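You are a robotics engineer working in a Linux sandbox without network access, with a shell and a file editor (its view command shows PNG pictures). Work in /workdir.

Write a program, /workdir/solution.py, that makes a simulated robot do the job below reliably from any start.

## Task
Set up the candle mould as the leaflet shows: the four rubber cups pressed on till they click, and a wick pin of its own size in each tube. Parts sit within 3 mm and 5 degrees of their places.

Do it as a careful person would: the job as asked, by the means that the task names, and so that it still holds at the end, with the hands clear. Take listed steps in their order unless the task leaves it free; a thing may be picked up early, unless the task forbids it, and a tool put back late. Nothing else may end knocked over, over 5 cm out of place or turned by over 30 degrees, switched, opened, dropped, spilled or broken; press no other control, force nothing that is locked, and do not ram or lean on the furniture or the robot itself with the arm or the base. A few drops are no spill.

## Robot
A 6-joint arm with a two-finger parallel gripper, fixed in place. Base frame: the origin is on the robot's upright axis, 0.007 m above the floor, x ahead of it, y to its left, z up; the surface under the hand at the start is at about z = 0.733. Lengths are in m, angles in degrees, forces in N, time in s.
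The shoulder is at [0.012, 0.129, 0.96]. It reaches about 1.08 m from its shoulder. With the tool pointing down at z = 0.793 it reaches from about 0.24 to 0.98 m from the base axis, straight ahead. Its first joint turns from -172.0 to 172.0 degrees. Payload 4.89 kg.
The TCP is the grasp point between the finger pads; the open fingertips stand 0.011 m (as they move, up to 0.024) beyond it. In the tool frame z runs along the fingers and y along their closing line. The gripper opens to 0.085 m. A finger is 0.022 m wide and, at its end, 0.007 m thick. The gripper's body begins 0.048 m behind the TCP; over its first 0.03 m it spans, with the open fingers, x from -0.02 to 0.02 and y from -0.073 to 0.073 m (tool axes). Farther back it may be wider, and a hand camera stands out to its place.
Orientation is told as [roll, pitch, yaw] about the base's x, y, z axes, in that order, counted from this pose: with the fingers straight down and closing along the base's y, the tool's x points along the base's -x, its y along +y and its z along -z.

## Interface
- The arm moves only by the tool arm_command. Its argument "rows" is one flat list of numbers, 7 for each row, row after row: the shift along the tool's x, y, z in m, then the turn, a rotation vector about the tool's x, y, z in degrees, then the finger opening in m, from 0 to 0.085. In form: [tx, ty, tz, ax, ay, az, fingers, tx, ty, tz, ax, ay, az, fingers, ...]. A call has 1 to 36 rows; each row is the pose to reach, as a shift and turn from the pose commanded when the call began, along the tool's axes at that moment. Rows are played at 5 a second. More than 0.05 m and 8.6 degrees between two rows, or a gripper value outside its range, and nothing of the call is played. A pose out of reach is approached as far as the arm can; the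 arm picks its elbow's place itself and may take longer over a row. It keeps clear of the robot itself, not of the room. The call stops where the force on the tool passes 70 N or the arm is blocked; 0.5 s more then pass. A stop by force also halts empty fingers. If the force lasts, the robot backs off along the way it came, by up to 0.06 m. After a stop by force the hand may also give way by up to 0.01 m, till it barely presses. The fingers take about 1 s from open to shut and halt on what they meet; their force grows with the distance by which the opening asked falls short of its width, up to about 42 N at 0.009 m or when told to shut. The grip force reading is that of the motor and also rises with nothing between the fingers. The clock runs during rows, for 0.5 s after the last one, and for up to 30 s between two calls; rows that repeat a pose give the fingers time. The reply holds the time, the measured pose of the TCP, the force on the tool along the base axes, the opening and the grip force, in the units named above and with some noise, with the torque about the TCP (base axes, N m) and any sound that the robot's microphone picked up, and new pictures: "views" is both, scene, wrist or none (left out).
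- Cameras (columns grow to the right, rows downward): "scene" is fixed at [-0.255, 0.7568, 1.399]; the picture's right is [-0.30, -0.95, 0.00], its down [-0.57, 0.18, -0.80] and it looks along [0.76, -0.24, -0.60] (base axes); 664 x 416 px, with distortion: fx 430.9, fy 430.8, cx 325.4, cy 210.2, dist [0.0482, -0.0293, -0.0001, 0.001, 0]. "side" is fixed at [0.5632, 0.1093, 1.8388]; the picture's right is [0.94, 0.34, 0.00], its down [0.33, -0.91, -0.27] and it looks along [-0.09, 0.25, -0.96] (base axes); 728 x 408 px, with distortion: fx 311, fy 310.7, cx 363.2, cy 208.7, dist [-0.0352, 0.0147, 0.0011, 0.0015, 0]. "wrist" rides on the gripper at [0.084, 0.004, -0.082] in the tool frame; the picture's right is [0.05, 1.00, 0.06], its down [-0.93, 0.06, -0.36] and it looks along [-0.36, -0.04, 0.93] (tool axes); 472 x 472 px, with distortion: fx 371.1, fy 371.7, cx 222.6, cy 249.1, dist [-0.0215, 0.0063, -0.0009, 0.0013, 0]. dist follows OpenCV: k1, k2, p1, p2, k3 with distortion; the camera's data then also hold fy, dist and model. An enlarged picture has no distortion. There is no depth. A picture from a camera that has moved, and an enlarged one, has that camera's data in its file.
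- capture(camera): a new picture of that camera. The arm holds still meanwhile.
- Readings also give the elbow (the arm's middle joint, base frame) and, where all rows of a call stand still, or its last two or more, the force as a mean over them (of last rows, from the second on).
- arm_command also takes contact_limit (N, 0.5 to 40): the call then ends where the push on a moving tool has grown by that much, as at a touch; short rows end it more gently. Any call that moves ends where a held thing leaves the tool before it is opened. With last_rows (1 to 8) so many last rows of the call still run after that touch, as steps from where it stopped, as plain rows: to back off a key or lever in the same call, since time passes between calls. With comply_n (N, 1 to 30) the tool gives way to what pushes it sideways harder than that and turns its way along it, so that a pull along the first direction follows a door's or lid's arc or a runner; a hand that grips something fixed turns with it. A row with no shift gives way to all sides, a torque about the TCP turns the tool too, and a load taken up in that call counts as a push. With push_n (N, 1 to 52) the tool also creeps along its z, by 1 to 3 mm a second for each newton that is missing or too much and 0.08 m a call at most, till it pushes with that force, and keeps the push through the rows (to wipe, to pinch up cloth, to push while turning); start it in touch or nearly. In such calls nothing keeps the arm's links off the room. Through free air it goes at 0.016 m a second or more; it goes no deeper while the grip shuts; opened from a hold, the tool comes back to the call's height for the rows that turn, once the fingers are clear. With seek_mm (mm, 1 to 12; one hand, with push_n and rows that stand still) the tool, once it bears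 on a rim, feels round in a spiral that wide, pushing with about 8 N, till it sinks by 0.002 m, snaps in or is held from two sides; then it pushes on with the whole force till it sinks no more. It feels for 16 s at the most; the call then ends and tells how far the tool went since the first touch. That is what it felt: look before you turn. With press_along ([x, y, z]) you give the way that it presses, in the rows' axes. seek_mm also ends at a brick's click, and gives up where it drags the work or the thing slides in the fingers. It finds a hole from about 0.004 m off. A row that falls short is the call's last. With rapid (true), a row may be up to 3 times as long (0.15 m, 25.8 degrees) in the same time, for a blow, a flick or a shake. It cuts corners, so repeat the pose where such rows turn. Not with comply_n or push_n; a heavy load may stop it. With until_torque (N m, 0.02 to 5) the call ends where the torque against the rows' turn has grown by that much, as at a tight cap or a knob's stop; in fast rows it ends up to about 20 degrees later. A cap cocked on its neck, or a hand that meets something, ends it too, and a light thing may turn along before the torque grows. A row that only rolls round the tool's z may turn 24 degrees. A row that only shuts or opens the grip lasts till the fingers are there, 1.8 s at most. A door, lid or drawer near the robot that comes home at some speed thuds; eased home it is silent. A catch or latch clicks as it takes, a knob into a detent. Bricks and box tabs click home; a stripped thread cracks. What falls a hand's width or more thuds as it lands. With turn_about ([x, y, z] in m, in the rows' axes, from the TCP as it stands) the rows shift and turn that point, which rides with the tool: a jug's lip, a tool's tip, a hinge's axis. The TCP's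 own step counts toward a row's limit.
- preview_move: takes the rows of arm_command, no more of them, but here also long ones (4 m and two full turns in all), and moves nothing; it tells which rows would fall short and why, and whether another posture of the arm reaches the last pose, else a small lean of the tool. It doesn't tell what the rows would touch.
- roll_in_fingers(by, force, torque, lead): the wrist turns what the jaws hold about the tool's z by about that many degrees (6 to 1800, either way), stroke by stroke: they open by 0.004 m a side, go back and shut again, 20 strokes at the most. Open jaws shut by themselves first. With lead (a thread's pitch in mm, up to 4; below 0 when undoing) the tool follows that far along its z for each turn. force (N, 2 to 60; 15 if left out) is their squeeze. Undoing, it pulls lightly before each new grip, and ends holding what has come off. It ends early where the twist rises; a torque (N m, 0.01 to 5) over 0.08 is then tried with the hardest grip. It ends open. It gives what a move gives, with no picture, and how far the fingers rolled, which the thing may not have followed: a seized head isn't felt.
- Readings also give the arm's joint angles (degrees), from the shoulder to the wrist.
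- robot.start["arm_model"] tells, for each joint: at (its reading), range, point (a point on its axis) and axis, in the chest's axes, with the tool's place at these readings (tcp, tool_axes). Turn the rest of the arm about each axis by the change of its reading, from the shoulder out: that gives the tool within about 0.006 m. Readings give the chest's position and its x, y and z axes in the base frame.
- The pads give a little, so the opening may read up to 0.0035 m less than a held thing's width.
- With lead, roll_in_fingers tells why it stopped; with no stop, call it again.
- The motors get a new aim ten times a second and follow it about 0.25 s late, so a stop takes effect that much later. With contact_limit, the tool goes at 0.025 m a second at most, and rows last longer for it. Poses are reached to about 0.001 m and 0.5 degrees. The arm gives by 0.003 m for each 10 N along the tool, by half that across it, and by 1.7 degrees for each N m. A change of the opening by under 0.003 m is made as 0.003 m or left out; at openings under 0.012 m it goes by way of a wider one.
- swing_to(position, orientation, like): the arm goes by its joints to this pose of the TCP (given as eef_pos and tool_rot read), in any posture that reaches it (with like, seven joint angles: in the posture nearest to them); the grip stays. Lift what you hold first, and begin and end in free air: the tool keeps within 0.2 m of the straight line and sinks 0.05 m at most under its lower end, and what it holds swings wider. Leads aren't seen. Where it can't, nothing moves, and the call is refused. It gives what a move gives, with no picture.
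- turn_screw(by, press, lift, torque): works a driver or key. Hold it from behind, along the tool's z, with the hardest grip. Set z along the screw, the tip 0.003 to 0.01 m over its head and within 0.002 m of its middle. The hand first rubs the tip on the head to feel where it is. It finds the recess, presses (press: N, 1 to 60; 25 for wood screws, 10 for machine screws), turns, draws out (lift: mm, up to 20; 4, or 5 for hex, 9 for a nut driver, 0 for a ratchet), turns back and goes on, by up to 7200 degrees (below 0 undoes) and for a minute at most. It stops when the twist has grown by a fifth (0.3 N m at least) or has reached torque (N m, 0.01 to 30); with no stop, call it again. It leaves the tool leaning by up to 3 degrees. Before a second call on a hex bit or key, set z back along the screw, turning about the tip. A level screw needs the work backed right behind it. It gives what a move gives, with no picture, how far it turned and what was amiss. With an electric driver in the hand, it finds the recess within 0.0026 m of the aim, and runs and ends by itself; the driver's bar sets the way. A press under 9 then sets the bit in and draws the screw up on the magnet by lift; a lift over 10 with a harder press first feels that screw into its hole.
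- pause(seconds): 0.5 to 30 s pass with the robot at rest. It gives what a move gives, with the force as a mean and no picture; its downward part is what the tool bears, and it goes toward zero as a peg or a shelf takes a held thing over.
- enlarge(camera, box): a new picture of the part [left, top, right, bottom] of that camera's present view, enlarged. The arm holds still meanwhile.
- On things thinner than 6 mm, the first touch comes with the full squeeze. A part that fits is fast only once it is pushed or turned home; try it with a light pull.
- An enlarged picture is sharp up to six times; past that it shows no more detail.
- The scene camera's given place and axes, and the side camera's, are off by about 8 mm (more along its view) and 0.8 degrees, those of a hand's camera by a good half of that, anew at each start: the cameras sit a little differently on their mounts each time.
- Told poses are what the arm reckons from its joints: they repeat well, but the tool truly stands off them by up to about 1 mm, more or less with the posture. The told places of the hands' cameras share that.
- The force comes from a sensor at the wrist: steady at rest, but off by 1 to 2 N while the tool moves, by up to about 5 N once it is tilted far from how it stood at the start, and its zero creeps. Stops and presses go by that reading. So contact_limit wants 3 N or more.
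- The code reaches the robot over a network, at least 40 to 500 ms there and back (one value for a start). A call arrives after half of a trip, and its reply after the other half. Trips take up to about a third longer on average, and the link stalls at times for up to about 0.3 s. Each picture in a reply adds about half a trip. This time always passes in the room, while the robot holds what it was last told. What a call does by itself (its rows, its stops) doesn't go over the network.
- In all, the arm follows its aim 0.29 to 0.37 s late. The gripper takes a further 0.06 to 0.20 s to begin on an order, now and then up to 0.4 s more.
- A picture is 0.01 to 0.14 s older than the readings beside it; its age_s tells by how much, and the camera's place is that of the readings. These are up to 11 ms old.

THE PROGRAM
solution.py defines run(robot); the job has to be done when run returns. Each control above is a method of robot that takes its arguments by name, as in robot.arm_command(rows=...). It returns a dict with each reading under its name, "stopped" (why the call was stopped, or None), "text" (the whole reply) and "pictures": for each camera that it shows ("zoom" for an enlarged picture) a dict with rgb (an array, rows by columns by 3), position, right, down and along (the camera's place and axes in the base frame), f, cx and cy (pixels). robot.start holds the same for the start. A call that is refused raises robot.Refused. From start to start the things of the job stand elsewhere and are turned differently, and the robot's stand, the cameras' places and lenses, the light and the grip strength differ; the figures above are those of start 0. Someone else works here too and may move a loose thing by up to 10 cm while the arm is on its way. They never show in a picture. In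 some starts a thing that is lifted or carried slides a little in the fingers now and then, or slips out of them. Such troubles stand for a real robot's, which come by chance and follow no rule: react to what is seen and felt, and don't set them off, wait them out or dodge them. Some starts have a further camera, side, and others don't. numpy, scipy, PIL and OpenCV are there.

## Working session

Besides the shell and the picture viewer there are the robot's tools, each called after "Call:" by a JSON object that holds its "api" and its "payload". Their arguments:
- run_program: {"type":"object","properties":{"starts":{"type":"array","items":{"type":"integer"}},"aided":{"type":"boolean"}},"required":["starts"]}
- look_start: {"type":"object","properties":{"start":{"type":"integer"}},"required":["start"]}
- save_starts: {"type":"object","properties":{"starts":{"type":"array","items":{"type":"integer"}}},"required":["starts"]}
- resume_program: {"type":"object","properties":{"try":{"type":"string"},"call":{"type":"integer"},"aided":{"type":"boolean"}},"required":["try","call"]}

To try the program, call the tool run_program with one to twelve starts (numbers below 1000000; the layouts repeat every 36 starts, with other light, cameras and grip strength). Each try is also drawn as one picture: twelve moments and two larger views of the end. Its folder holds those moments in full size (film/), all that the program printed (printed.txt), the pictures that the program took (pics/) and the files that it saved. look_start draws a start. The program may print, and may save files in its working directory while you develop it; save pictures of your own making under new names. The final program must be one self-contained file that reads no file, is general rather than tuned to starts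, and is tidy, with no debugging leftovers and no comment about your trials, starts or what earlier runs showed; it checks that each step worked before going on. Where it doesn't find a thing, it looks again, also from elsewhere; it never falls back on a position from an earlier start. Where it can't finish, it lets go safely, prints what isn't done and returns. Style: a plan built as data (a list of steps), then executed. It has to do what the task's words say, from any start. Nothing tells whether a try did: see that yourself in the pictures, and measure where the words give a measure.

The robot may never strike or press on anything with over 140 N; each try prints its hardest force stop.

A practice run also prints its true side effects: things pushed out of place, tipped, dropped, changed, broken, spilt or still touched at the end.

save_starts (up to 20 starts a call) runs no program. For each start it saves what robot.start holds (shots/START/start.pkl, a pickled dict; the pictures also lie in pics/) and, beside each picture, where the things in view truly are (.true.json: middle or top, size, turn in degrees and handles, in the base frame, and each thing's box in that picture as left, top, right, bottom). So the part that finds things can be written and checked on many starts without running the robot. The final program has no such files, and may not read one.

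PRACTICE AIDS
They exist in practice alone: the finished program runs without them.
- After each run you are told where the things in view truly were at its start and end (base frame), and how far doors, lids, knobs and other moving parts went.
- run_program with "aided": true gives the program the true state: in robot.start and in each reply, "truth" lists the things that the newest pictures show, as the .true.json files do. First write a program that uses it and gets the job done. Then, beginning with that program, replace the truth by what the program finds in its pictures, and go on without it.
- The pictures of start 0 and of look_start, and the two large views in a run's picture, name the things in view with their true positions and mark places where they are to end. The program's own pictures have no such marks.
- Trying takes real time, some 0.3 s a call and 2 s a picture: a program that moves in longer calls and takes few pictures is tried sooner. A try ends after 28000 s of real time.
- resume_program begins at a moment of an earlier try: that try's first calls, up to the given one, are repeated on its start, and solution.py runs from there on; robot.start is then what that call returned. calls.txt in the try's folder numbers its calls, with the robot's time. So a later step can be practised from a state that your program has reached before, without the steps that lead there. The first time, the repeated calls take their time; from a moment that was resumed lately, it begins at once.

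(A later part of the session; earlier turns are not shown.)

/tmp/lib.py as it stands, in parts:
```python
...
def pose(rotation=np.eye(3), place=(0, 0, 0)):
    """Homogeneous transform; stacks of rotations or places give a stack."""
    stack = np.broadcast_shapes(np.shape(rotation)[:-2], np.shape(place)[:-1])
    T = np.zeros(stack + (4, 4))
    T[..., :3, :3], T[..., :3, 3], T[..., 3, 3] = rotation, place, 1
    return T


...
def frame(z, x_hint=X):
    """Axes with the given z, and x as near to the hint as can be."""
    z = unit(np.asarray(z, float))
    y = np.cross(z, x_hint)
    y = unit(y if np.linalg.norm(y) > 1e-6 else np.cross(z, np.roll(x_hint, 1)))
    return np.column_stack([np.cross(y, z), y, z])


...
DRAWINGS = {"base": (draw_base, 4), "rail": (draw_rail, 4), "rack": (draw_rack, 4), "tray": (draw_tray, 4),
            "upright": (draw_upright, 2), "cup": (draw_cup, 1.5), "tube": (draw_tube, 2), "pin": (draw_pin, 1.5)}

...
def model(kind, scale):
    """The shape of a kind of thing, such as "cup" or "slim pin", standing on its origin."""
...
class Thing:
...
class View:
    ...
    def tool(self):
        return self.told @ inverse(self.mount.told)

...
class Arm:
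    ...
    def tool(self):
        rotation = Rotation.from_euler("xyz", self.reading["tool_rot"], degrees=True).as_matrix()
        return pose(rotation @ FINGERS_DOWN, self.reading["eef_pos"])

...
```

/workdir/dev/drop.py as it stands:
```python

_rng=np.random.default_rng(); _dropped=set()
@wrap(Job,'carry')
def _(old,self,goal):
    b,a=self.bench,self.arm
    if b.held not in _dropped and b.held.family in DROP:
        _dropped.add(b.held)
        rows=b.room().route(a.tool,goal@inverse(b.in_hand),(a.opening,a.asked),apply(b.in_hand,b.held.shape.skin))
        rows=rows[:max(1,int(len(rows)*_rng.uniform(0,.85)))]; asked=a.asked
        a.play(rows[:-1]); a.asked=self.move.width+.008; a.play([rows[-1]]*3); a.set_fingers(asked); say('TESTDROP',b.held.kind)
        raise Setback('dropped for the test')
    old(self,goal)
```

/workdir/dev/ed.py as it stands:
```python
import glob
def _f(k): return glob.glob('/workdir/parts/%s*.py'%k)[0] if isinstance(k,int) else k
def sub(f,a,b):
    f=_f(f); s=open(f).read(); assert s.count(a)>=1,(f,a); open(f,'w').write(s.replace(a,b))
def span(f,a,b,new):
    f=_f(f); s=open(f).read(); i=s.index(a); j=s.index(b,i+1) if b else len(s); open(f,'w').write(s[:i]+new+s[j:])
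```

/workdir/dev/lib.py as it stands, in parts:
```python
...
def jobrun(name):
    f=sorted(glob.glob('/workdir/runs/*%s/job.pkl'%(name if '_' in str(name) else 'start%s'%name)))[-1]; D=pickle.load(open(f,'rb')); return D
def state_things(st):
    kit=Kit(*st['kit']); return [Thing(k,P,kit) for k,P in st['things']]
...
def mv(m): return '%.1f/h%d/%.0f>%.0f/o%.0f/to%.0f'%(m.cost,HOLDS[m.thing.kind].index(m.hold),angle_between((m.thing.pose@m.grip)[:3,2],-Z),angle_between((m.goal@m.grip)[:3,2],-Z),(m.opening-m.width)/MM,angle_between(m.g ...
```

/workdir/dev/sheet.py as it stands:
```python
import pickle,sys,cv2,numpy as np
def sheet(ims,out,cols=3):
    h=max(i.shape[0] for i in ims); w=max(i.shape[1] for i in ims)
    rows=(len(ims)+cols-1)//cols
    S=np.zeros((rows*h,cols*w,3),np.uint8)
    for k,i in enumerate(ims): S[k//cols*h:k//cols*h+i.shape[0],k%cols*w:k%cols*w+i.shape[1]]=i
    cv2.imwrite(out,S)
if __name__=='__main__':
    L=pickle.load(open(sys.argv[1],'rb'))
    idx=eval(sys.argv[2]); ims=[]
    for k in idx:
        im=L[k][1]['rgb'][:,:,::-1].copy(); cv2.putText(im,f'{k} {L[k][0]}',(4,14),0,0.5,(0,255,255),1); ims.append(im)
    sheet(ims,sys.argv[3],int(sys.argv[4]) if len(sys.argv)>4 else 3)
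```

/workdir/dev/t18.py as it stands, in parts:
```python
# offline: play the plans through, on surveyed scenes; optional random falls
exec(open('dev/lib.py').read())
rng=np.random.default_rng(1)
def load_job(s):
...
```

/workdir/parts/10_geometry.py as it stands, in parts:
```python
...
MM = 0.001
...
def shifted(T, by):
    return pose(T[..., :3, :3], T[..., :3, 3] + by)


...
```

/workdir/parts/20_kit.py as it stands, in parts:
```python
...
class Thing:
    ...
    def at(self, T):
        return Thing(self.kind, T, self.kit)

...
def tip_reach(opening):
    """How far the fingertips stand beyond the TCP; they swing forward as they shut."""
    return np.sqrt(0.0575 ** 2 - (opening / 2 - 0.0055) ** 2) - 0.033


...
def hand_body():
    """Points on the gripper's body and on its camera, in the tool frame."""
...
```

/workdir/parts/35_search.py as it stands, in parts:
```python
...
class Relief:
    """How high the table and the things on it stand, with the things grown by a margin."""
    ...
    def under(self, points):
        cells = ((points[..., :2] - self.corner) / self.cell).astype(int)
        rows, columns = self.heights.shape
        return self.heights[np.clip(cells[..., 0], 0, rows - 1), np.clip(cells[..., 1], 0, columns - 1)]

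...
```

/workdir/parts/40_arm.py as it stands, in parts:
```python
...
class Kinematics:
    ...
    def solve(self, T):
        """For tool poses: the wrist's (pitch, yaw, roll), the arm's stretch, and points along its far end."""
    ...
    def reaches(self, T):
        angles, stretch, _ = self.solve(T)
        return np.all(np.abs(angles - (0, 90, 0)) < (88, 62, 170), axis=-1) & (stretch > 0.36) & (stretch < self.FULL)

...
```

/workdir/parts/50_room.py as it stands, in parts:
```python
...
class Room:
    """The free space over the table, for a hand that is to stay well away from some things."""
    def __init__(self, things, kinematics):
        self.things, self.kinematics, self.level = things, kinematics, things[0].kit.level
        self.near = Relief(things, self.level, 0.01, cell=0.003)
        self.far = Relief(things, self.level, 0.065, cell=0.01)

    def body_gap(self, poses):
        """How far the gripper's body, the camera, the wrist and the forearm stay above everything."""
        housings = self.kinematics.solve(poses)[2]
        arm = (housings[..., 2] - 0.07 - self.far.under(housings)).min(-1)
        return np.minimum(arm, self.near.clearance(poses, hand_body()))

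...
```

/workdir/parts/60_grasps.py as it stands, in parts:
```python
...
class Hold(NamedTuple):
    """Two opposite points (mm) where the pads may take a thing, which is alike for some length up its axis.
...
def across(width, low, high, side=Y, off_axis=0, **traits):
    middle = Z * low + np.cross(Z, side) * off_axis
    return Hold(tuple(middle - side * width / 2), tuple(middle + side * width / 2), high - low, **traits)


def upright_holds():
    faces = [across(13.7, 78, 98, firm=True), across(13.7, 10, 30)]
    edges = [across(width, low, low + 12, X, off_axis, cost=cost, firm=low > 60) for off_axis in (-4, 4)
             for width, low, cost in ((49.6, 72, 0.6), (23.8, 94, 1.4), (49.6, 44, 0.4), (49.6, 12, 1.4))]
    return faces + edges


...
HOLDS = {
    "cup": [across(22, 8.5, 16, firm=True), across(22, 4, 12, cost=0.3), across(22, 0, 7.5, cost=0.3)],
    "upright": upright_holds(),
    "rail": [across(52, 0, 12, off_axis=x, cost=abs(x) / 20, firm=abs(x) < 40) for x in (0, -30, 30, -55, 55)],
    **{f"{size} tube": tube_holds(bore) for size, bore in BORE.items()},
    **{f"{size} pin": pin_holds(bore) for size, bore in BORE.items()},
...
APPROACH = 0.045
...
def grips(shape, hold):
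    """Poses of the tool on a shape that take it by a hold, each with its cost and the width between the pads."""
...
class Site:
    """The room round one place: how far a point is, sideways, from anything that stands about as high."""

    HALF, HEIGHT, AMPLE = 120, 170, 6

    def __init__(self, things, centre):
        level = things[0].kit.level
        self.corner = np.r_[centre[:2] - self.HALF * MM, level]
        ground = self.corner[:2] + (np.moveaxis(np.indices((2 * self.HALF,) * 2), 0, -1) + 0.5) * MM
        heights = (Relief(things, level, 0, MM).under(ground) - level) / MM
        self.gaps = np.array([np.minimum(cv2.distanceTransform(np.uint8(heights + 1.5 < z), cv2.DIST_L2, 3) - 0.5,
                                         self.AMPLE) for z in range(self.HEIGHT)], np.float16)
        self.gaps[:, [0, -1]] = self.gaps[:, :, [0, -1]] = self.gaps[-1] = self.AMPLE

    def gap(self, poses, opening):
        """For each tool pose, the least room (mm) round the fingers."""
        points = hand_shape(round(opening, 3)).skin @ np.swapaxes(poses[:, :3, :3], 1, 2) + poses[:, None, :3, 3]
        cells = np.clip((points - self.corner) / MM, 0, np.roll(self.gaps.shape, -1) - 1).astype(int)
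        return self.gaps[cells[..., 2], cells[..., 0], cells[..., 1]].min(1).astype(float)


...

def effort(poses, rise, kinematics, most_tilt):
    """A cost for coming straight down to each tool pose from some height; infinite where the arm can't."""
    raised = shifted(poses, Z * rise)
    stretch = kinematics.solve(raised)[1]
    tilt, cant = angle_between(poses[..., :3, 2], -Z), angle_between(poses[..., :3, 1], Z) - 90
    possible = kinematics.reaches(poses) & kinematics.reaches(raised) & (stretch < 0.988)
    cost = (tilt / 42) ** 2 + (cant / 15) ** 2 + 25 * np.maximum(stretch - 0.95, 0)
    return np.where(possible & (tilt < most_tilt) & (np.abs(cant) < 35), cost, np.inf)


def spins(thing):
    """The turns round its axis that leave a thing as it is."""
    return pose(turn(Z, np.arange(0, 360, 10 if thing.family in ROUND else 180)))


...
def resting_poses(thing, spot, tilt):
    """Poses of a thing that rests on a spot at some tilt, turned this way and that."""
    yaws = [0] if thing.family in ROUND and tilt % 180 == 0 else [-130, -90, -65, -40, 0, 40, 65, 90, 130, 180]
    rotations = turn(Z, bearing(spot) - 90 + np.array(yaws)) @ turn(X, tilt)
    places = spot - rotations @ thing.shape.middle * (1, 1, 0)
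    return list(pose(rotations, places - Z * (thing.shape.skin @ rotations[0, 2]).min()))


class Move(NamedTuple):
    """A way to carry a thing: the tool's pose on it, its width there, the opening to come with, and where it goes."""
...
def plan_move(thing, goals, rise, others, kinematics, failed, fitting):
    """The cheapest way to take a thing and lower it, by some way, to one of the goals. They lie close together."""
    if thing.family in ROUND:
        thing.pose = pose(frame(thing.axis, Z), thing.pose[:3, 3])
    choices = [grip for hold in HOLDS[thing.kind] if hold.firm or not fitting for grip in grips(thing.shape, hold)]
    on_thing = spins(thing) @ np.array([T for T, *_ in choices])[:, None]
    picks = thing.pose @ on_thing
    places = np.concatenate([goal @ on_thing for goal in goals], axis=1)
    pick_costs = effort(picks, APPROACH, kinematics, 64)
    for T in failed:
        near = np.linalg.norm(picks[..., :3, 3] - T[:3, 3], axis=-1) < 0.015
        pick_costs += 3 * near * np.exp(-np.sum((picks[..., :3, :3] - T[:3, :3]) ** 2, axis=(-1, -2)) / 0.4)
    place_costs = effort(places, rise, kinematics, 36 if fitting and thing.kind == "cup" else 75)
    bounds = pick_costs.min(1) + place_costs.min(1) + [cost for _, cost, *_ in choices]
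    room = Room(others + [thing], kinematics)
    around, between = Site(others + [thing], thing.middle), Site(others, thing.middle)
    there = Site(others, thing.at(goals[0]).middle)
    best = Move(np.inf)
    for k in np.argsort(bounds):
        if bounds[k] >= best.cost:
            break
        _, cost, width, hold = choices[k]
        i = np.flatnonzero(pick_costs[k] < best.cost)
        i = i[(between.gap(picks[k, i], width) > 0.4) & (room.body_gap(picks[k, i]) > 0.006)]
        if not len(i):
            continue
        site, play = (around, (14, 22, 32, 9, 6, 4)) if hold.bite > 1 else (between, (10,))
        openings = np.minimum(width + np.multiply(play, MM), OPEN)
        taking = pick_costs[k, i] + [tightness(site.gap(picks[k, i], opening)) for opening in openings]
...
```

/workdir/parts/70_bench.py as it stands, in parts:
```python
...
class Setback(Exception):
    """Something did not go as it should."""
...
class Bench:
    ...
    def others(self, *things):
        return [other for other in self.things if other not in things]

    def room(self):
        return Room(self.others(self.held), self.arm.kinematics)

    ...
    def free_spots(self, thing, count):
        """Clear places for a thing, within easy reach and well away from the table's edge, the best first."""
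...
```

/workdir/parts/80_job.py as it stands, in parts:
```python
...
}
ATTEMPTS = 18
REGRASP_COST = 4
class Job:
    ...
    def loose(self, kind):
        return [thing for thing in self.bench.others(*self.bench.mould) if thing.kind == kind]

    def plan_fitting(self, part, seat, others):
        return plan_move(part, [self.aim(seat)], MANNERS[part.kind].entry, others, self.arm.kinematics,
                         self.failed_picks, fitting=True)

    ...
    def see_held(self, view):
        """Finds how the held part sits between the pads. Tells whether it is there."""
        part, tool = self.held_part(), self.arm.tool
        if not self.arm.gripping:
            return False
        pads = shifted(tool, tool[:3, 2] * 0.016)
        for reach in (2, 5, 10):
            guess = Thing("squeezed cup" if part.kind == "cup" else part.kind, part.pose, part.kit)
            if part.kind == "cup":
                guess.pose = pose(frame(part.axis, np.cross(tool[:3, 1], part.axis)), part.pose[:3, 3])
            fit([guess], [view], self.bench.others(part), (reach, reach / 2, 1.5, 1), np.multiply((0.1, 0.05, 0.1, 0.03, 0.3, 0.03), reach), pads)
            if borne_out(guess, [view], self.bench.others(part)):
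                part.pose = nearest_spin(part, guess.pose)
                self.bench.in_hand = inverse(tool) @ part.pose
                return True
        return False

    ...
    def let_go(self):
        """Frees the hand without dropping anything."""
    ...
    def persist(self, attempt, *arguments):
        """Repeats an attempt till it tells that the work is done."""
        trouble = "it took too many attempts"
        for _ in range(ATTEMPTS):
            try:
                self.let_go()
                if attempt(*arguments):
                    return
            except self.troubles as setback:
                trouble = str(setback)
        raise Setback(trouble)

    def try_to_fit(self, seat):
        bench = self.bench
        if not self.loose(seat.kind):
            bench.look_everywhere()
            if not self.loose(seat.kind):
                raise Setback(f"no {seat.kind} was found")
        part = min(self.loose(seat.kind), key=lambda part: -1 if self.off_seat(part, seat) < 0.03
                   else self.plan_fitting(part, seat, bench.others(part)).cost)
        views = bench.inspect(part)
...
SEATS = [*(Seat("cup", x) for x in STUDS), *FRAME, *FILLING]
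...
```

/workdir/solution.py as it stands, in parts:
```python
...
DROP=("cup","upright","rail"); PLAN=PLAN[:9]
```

```bash
cd /workdir && cat > /tmp/e9.py <<'E'
exec(open('dev/ed.py').read())
span(60,'        self.gaps = np.array([np.minimum','    def gap(self','''        tops = np.clip(heights + 2.5, 0, self.HEIGHT - 1).astype(int)
        self.gaps = np.full((self.HEIGHT, *tops.shape), self.AMPLE, np.float32)
        levels = np.union1d([0], tops)
        for low, high in zip(levels, levels[1:]):
            gaps = cv2.distanceTransform(np.uint8(tops < high), cv2.DIST_L2, 3) - 0.5
            self.gaps[low:high, 1:-1, 1:-1] = np.minimum(gaps, self.AMPLE)[1:-1, 1:-1]

''')
sub(60,'HALF, HEIGHT, AMPLE = 120, 170, 6','HALF, HEIGHT, AMPLE = 110, 160, 6')
span(60,'def effort(','def spins(','''def effort(poses, widths, rise, room, most_tilt):
    """A cost for coming straight down to each tool pose from some height; infinite where that plainly fails."""
    tilt, cant = (np.degrees(np.arccos(np.clip(-poses[..., 2, k], -1, 1))) - level for k, level in ((2, 0), (1, 90)))
    costs = np.where((tilt < most_tilt) & (np.abs(cant) < 35), (tilt / 42) ** 2 + (cant / 15) ** 2, np.inf)
    usable = np.nonzero(costs < np.inf)
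    poses, half, tip = poses[usable], widths[usable[0]] / 2 + 3 * MM, tip_reach(widths[usable[0]])
    corners = np.array([(np.full(len(tip), x * MM), y * half, tip) for x in (-10, 10) for y in (-1, 1)])
    corners = np.einsum("nij,kjn->kni", poses[:, :3, :3], corners) + poses[:, :3, 3]
    raised = shifted(poses, Z * rise)
    stretch = room.kinematics.solve(raised)[1]
    possible = room.kinematics.reaches(poses) & room.kinematics.reaches(raised) & (stretch < 0.988)
    possible &= np.all(corners[..., 2] > room.exact.under(corners) + MM, axis=0)
    possible[possible] = room.body_gap(poses[possible], thinning=12) > 0.006
    costs[usable] += np.where(possible, 25 * np.maximum(stretch - 0.95, 0), np.inf)
    return costs


''')
span(60,'    pick_costs = effort(','    for T in failed','''    widths, room = np.array([width for _, _, width, _ in choices]), Room(others, kinematics)
    pick_costs = effort(picks, widths, APPROACH, room, 64)
''')
sub(60,'effort(places, rise, kinematics, 36','effort(places, widths, rise, room, 36')
sub(60,'''    room = Room(others + [thing], kinematics)
''','''    best = Move(np.inf)
    if bounds.min() == np.inf:
        return best
''')
sub(60,'''    best = Move(np.inf)
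    for k in np.argsort(bounds)''','''    for k in np.argsort(bounds)''')
sub(50,'''        self.near = ''','''        self.exact = Relief(things, self.level, 0)
        self.near = ''')
sub(50,'def body_gap(self, poses):','def body_gap(self, poses, thinning=1):')
sub(50,'poses, hand_body())','poses, hand_body()[::thinning])')
E
python /tmp/e9.py; (timeout 280 python -m cProfile -o /tmp/p.prof dev/t18.py 4 > /tmp/b.txt 2>&1 & timeout 280 python dev/t18.py 21,1 "dict(cup=(90,90,180),upright=(90,))"; wait); cat /tmp/b.txt; python -c "
import pstats; pstats.Stats('/tmp/p.prof').sort_stats('cumtime').print_stats(22)" | grep -E "parts|ncalls" | sed 's#/workdir/parts/##'
```

```text
21 59s cup [180]NONE; cup [180]NONE; cup [90]NONE; cup [90]NONE;
1 15s cup [180]13.1/h2/60>30/o14/to90 [90]4.5/h0/60>30/o14/to0; cup [90]12.8/h2/50>50/o14/to90 [90]4.5/h0/60>30/o14/to0; cup [180]13.1/h2/60>30/o22/to90 [90]4.5/h0/60>30/o14/to0;
4 42s stout tube [86]10.9/h4/34>34/o22/to86 [86]3.2/h0/46>40/o22/to0; slim tube [86]13.0/h5/14>10/o10/to86 [86]3.4/h0/46>40/o22/to0; slim pin [109]12.0/h3/6>47/o32/to75 [75]2.4/h0/25>50/o32/to0;
   ncalls  tottime  percall  cumtime  percall filename:lineno(function)
      124    1.527    0.012   41.703    0.336 60_grasps.py:156(plan_move)
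        9    0.000    0.000   31.906    3.545 80_job.py:99(plan_detour)
     11/9    0.037    0.003   31.686    3.521 80_job.py:81(plan_aside)
       16    0.000    0.000   18.136    1.134 80_job.py:297(hinders)
       86    0.034    0.000   14.813    0.172 80_job.py:77(plan_fitting)
      248    0.341    0.001    8.942    0.036 60_grasps.py:109(effort)
      336    0.749    0.002    8.636    0.026 60_grasps.py:86(__init__)
       31    0.908    0.029    8.065    0.260 60_grasps.py:55(grips)
      708    0.488    0.001    7.917    0.011 35_search.py:6(__init__)
    14718    0.109    0.000    7.674    0.001 50_room.py:12(body_gap)
    15462    2.418    0.000    7.153    0.000 40_arm.py:21(solve)
    15557    4.483    0.000    6.506    0.000 60_grasps.py:98(gap)
  1662735    1.602    0.000    5.107    0.000 60_grasps.py:73(<genexpr>)
    14718    1.191    0.000    3.574    0.000 35_search.py:20(clearance)
    36252    2.110    0.000    3.008    0.000 35_search.py:15(under)
```

```bash
cd /workdir && cat > dev/t16.py <<'E'
__name__='x'; exec(open('dev/t18.py').read())
job=load_job('21'); B=job.bench; K=job.arm.kinematics; print(B.kit.scale)
cup=job.loose('cup')[0]; spot=B.free_spots(cup,1)[0]; print(spot); O=B.others(cup); room=Room(O,K); S2=Site(O,spot)
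G=resting_poses(cup,spot,0)[0]; L=resting_poses(cup,spot,90)
print(mv(job.plan_fitting(cup.at(G),SEATS[0],O)),mv(job.plan_fitting(cup,SEATS[0],O)))
for T,c,w,h in grips(cup.shape,HOLDS['cup'][0]):
    b=np.degrees(np.arctan2(T[0,2],-T[2,2]))
    if 25<abs(b)<75:
        P=np.concatenate([l@spins(cup)@T for l in L]); Q=G@spins(cup)@T; e=effort(P[None],np.array([w]),.045,room,64)[0]; i=e.argmin(); f=effort(Q[None],np.array([w]),.045,room,75)[0]; j=f.argmin()
        if e[i]+f[j]<99: print('%.0f c%.1f'%(b,c),'pick %.1f gap %.1f body %.0f'%(e[i],S2.gap(P[[i]],w)[0],room.body_gap(P[[i]])[0]/MM),'place %.1f gap %.1f body %.0f'%(f[j],S2.gap(Q[[j]],w)[0],room.body_gap(Q[[j]])[0]/MM))
E
python dev/t16.py | awk '{k=$1; n[k]++; if(n[k]<=4) print}'
```

```text
0.9351418937800968
[0.41       0.59       0.74394985]
0.1/h0/0>0/o14/to0 0.1/h0/1>0/o14/to0
-60 c0.8 pick 0.5 gap 6.0 body 39 place 2.0 gap -0.5 body 5
-60 c1.7 pick 0.5 gap -0.5 body 38 place 2.0 gap 6.0 body 8
30 c0.7 pick 2.0 gap -0.5 body 11 place 0.5 gap -0.5 body 27
30 c1.9 pick 2.0 gap 6.0 body 14 place 0.5 gap -0.5 body 28
```

```bash
cd /workdir && cat > /tmp/e10.py <<'E'
exec(open('dev/ed.py').read())
sub(60,'heights + 2.5,','heights + 1.8,')
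span(60,'    "cup": [across','    "upright"','''    "cup": [across(22, 8.5, 16, firm=True), across(22, 4, 12, cost=0.3),
            *(across(22, low, low + 5, cost=0.6, sides=range(0, 360, 5)) for low in (0, 11))],
''')
sub(60,'[across(22, 8.5, 16, firm=True),','[across(22, 8.5, 16, firm=True, sides=range(-30, 31, 10)),')
exec(open('dev/lib.py').read())
print(sorted({round(np.degrees(np.arctan2(T[0,2],-T[2,2]))) for T,*_ in grips(model('cup',.94),HOLDS['cup'][0])}))
E
python /tmp/e10.py; (timeout 500 python dev/t18.py 4,36,38,39,41,42,43,44,45 "dict(cup=(90,90,180),upright=(90,),rail=(0,))" > /tmp/b.txt 2>&1 & timeout 500 python dev/t18.py 21,46,47,48,49,50,58,59,60 "dict(cup=(90,90,180),upright=(90,))" > /tmp/a.txt; wait); cat /tmp/a.txt /tmp/b.txt | sed -E 's/\/h[0-9]+\/[0-9>]+\/o[0-9]+\/to[0-9]+//g'
```

```text
[-30, -20, -10, 0, 10, 20, 30]
21 13s cup [180]10.8 [90]3.3; cup [180]10.8 [90]3.3;
46 13s cup [180]15.5 [90]7.8 [0]0.1;
47 11s cup [180]15.3 [90]7.7 [0]0.1;
48 13s cup [180]10.9 [90]3.3; cup [180]11.0 [90]3.4;
49 17s cup [180]15.4 [90]7.7 [0]0.1; cup [180]15.4 [90]7.7 [0]0.1; cup [180]15.4 [90]7.7 [0]0.1;
50 15s cup [90]NONE; cup [90]13.1 [90]8.0 [0]0.1;
58 15s cup [180]15.4 [90]7.8 [0]0.1; cup [180]15.4 [90]7.8 [0]0.1;
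59 9s cup [180]11.8 [90]4.2;
60 11s cup [180]12.1 [90]4.5; cup [180]15.3 [90]7.7 [0]0.1;
4 14s cup [180]15.4 [90]7.7 [0]0.1; cup [180]15.4 [90]7.7 [0]0.1;
36 8s
38 15s cup [180]11.1 [90]3.5; cup [180]11.1 [90]3.5; cup [180]11.7 [90]3.5;
39 15s cup [180]15.3 [90]7.7 [0]0.1;
41 9s
42 18s cup [90]12.5 [90]8.2 [0]0.1; cup [180]15.9 [90]8.2 [0]0.1; cup [180]15.9 [90]8.2 [0]0.1;
43 13s cup [180]12.1 [90]4.5; cup [180]15.3 [90]7.7 [0]0.1;
44 17s cup [180]10.9 [90]3.3; cup [180]15.3 [90]7.7 [0]0.1; cup [90]13.8 [90]7.7 [0]0.1; cup [180]15.3 [90]7.7 [0]0.1;
45 11s cup [180]15.5 [90]7.8 [0]0.1;
```

```bash
cd /workdir && cat > /tmp/e11.py <<'E'
exec(open('dev/ed.py').read())
span(60,'    "cup": [across','    "upright"','    "cup": cup_holds(),\n')
sub(60,'def upright_holds','''def cup_holds():
    top, middle = across(22, 8.5, 16, firm=True, sides=range(-30, 31, 10)), across(22, 4, 12, cost=0.3)
    rims = [across(22, low, low + 5, cost=0.6, sides=range(0, 360, 5)) for low in (0, 11)]
    return [top, middle, *rims, Hold((0, 6, 0), (0, 6, 16), cost=2, sides=range(1))]


def upright_holds''')
sub(60,'rise, room, 36 if fitting and thing.kind == "cup" else 75)','rise, room, 75)')
span(80,'        trouble = "it took too','    def try_to_fit','''        setbacks = Counter()
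        for _ in range(ATTEMPTS):
            try:
                self.let_go()
                if attempt(*arguments):
                    return
            except self.troubles as setback:
                setbacks[str(setback)] += 1
                if setbacks[str(setback)] > LIKE_SETBACKS:
                    raise
        raise Setback("it took too many attempts")

''')
sub(80,'ATTEMPTS = 18','ATTEMPTS, LIKE_SETBACKS = 24, 4')
sub(80,'''            guess = Thing("squeezed cup" if part.kind == "cup" else part.kind, part.pose, part.kit)
            if part.kind == "cup":
                guess.pose = pose(frame(part.axis, np.cross(tool[:3, 1], part.axis)), part.pose[:3, 3])
''','''            guess, along_pads = part.at(part.pose), np.cross(tool[:3, 1], part.axis)
            if part.kind == "cup" and np.linalg.norm(along_pads) > 0.5:
                guess = Thing("squeezed cup", pose(frame(part.axis, along_pads), part.pose[:3, 3]), part.kit)
''')
sub('dev/drop.py','if b.held not in _dropped and b.held.family in DROP:\n        _dropped.add(b.held)','if len(self.fitted) not in _dropped and len(self.fitted) in DROP:\n        _dropped.add(len(self.fitted))')
E
python /tmp/e11.py; python - <<'E'
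exec(open('/workdir/dev/lib.py').read())
D=jobrun('020_start59'); st=D['states'][1][1]; print(st['missing'],[(t.kind,t.middle.round(3)) for t in state_things(st) if t.family=='pin'])
E
```

```text
['slim pin'] [('stout pin', array([0.729, 0.179, 0.761])), ('stout pin', array([0.752, 0.284, 0.787])), ('slim pin', array([0.708, 0.421, 0.772]))]
```

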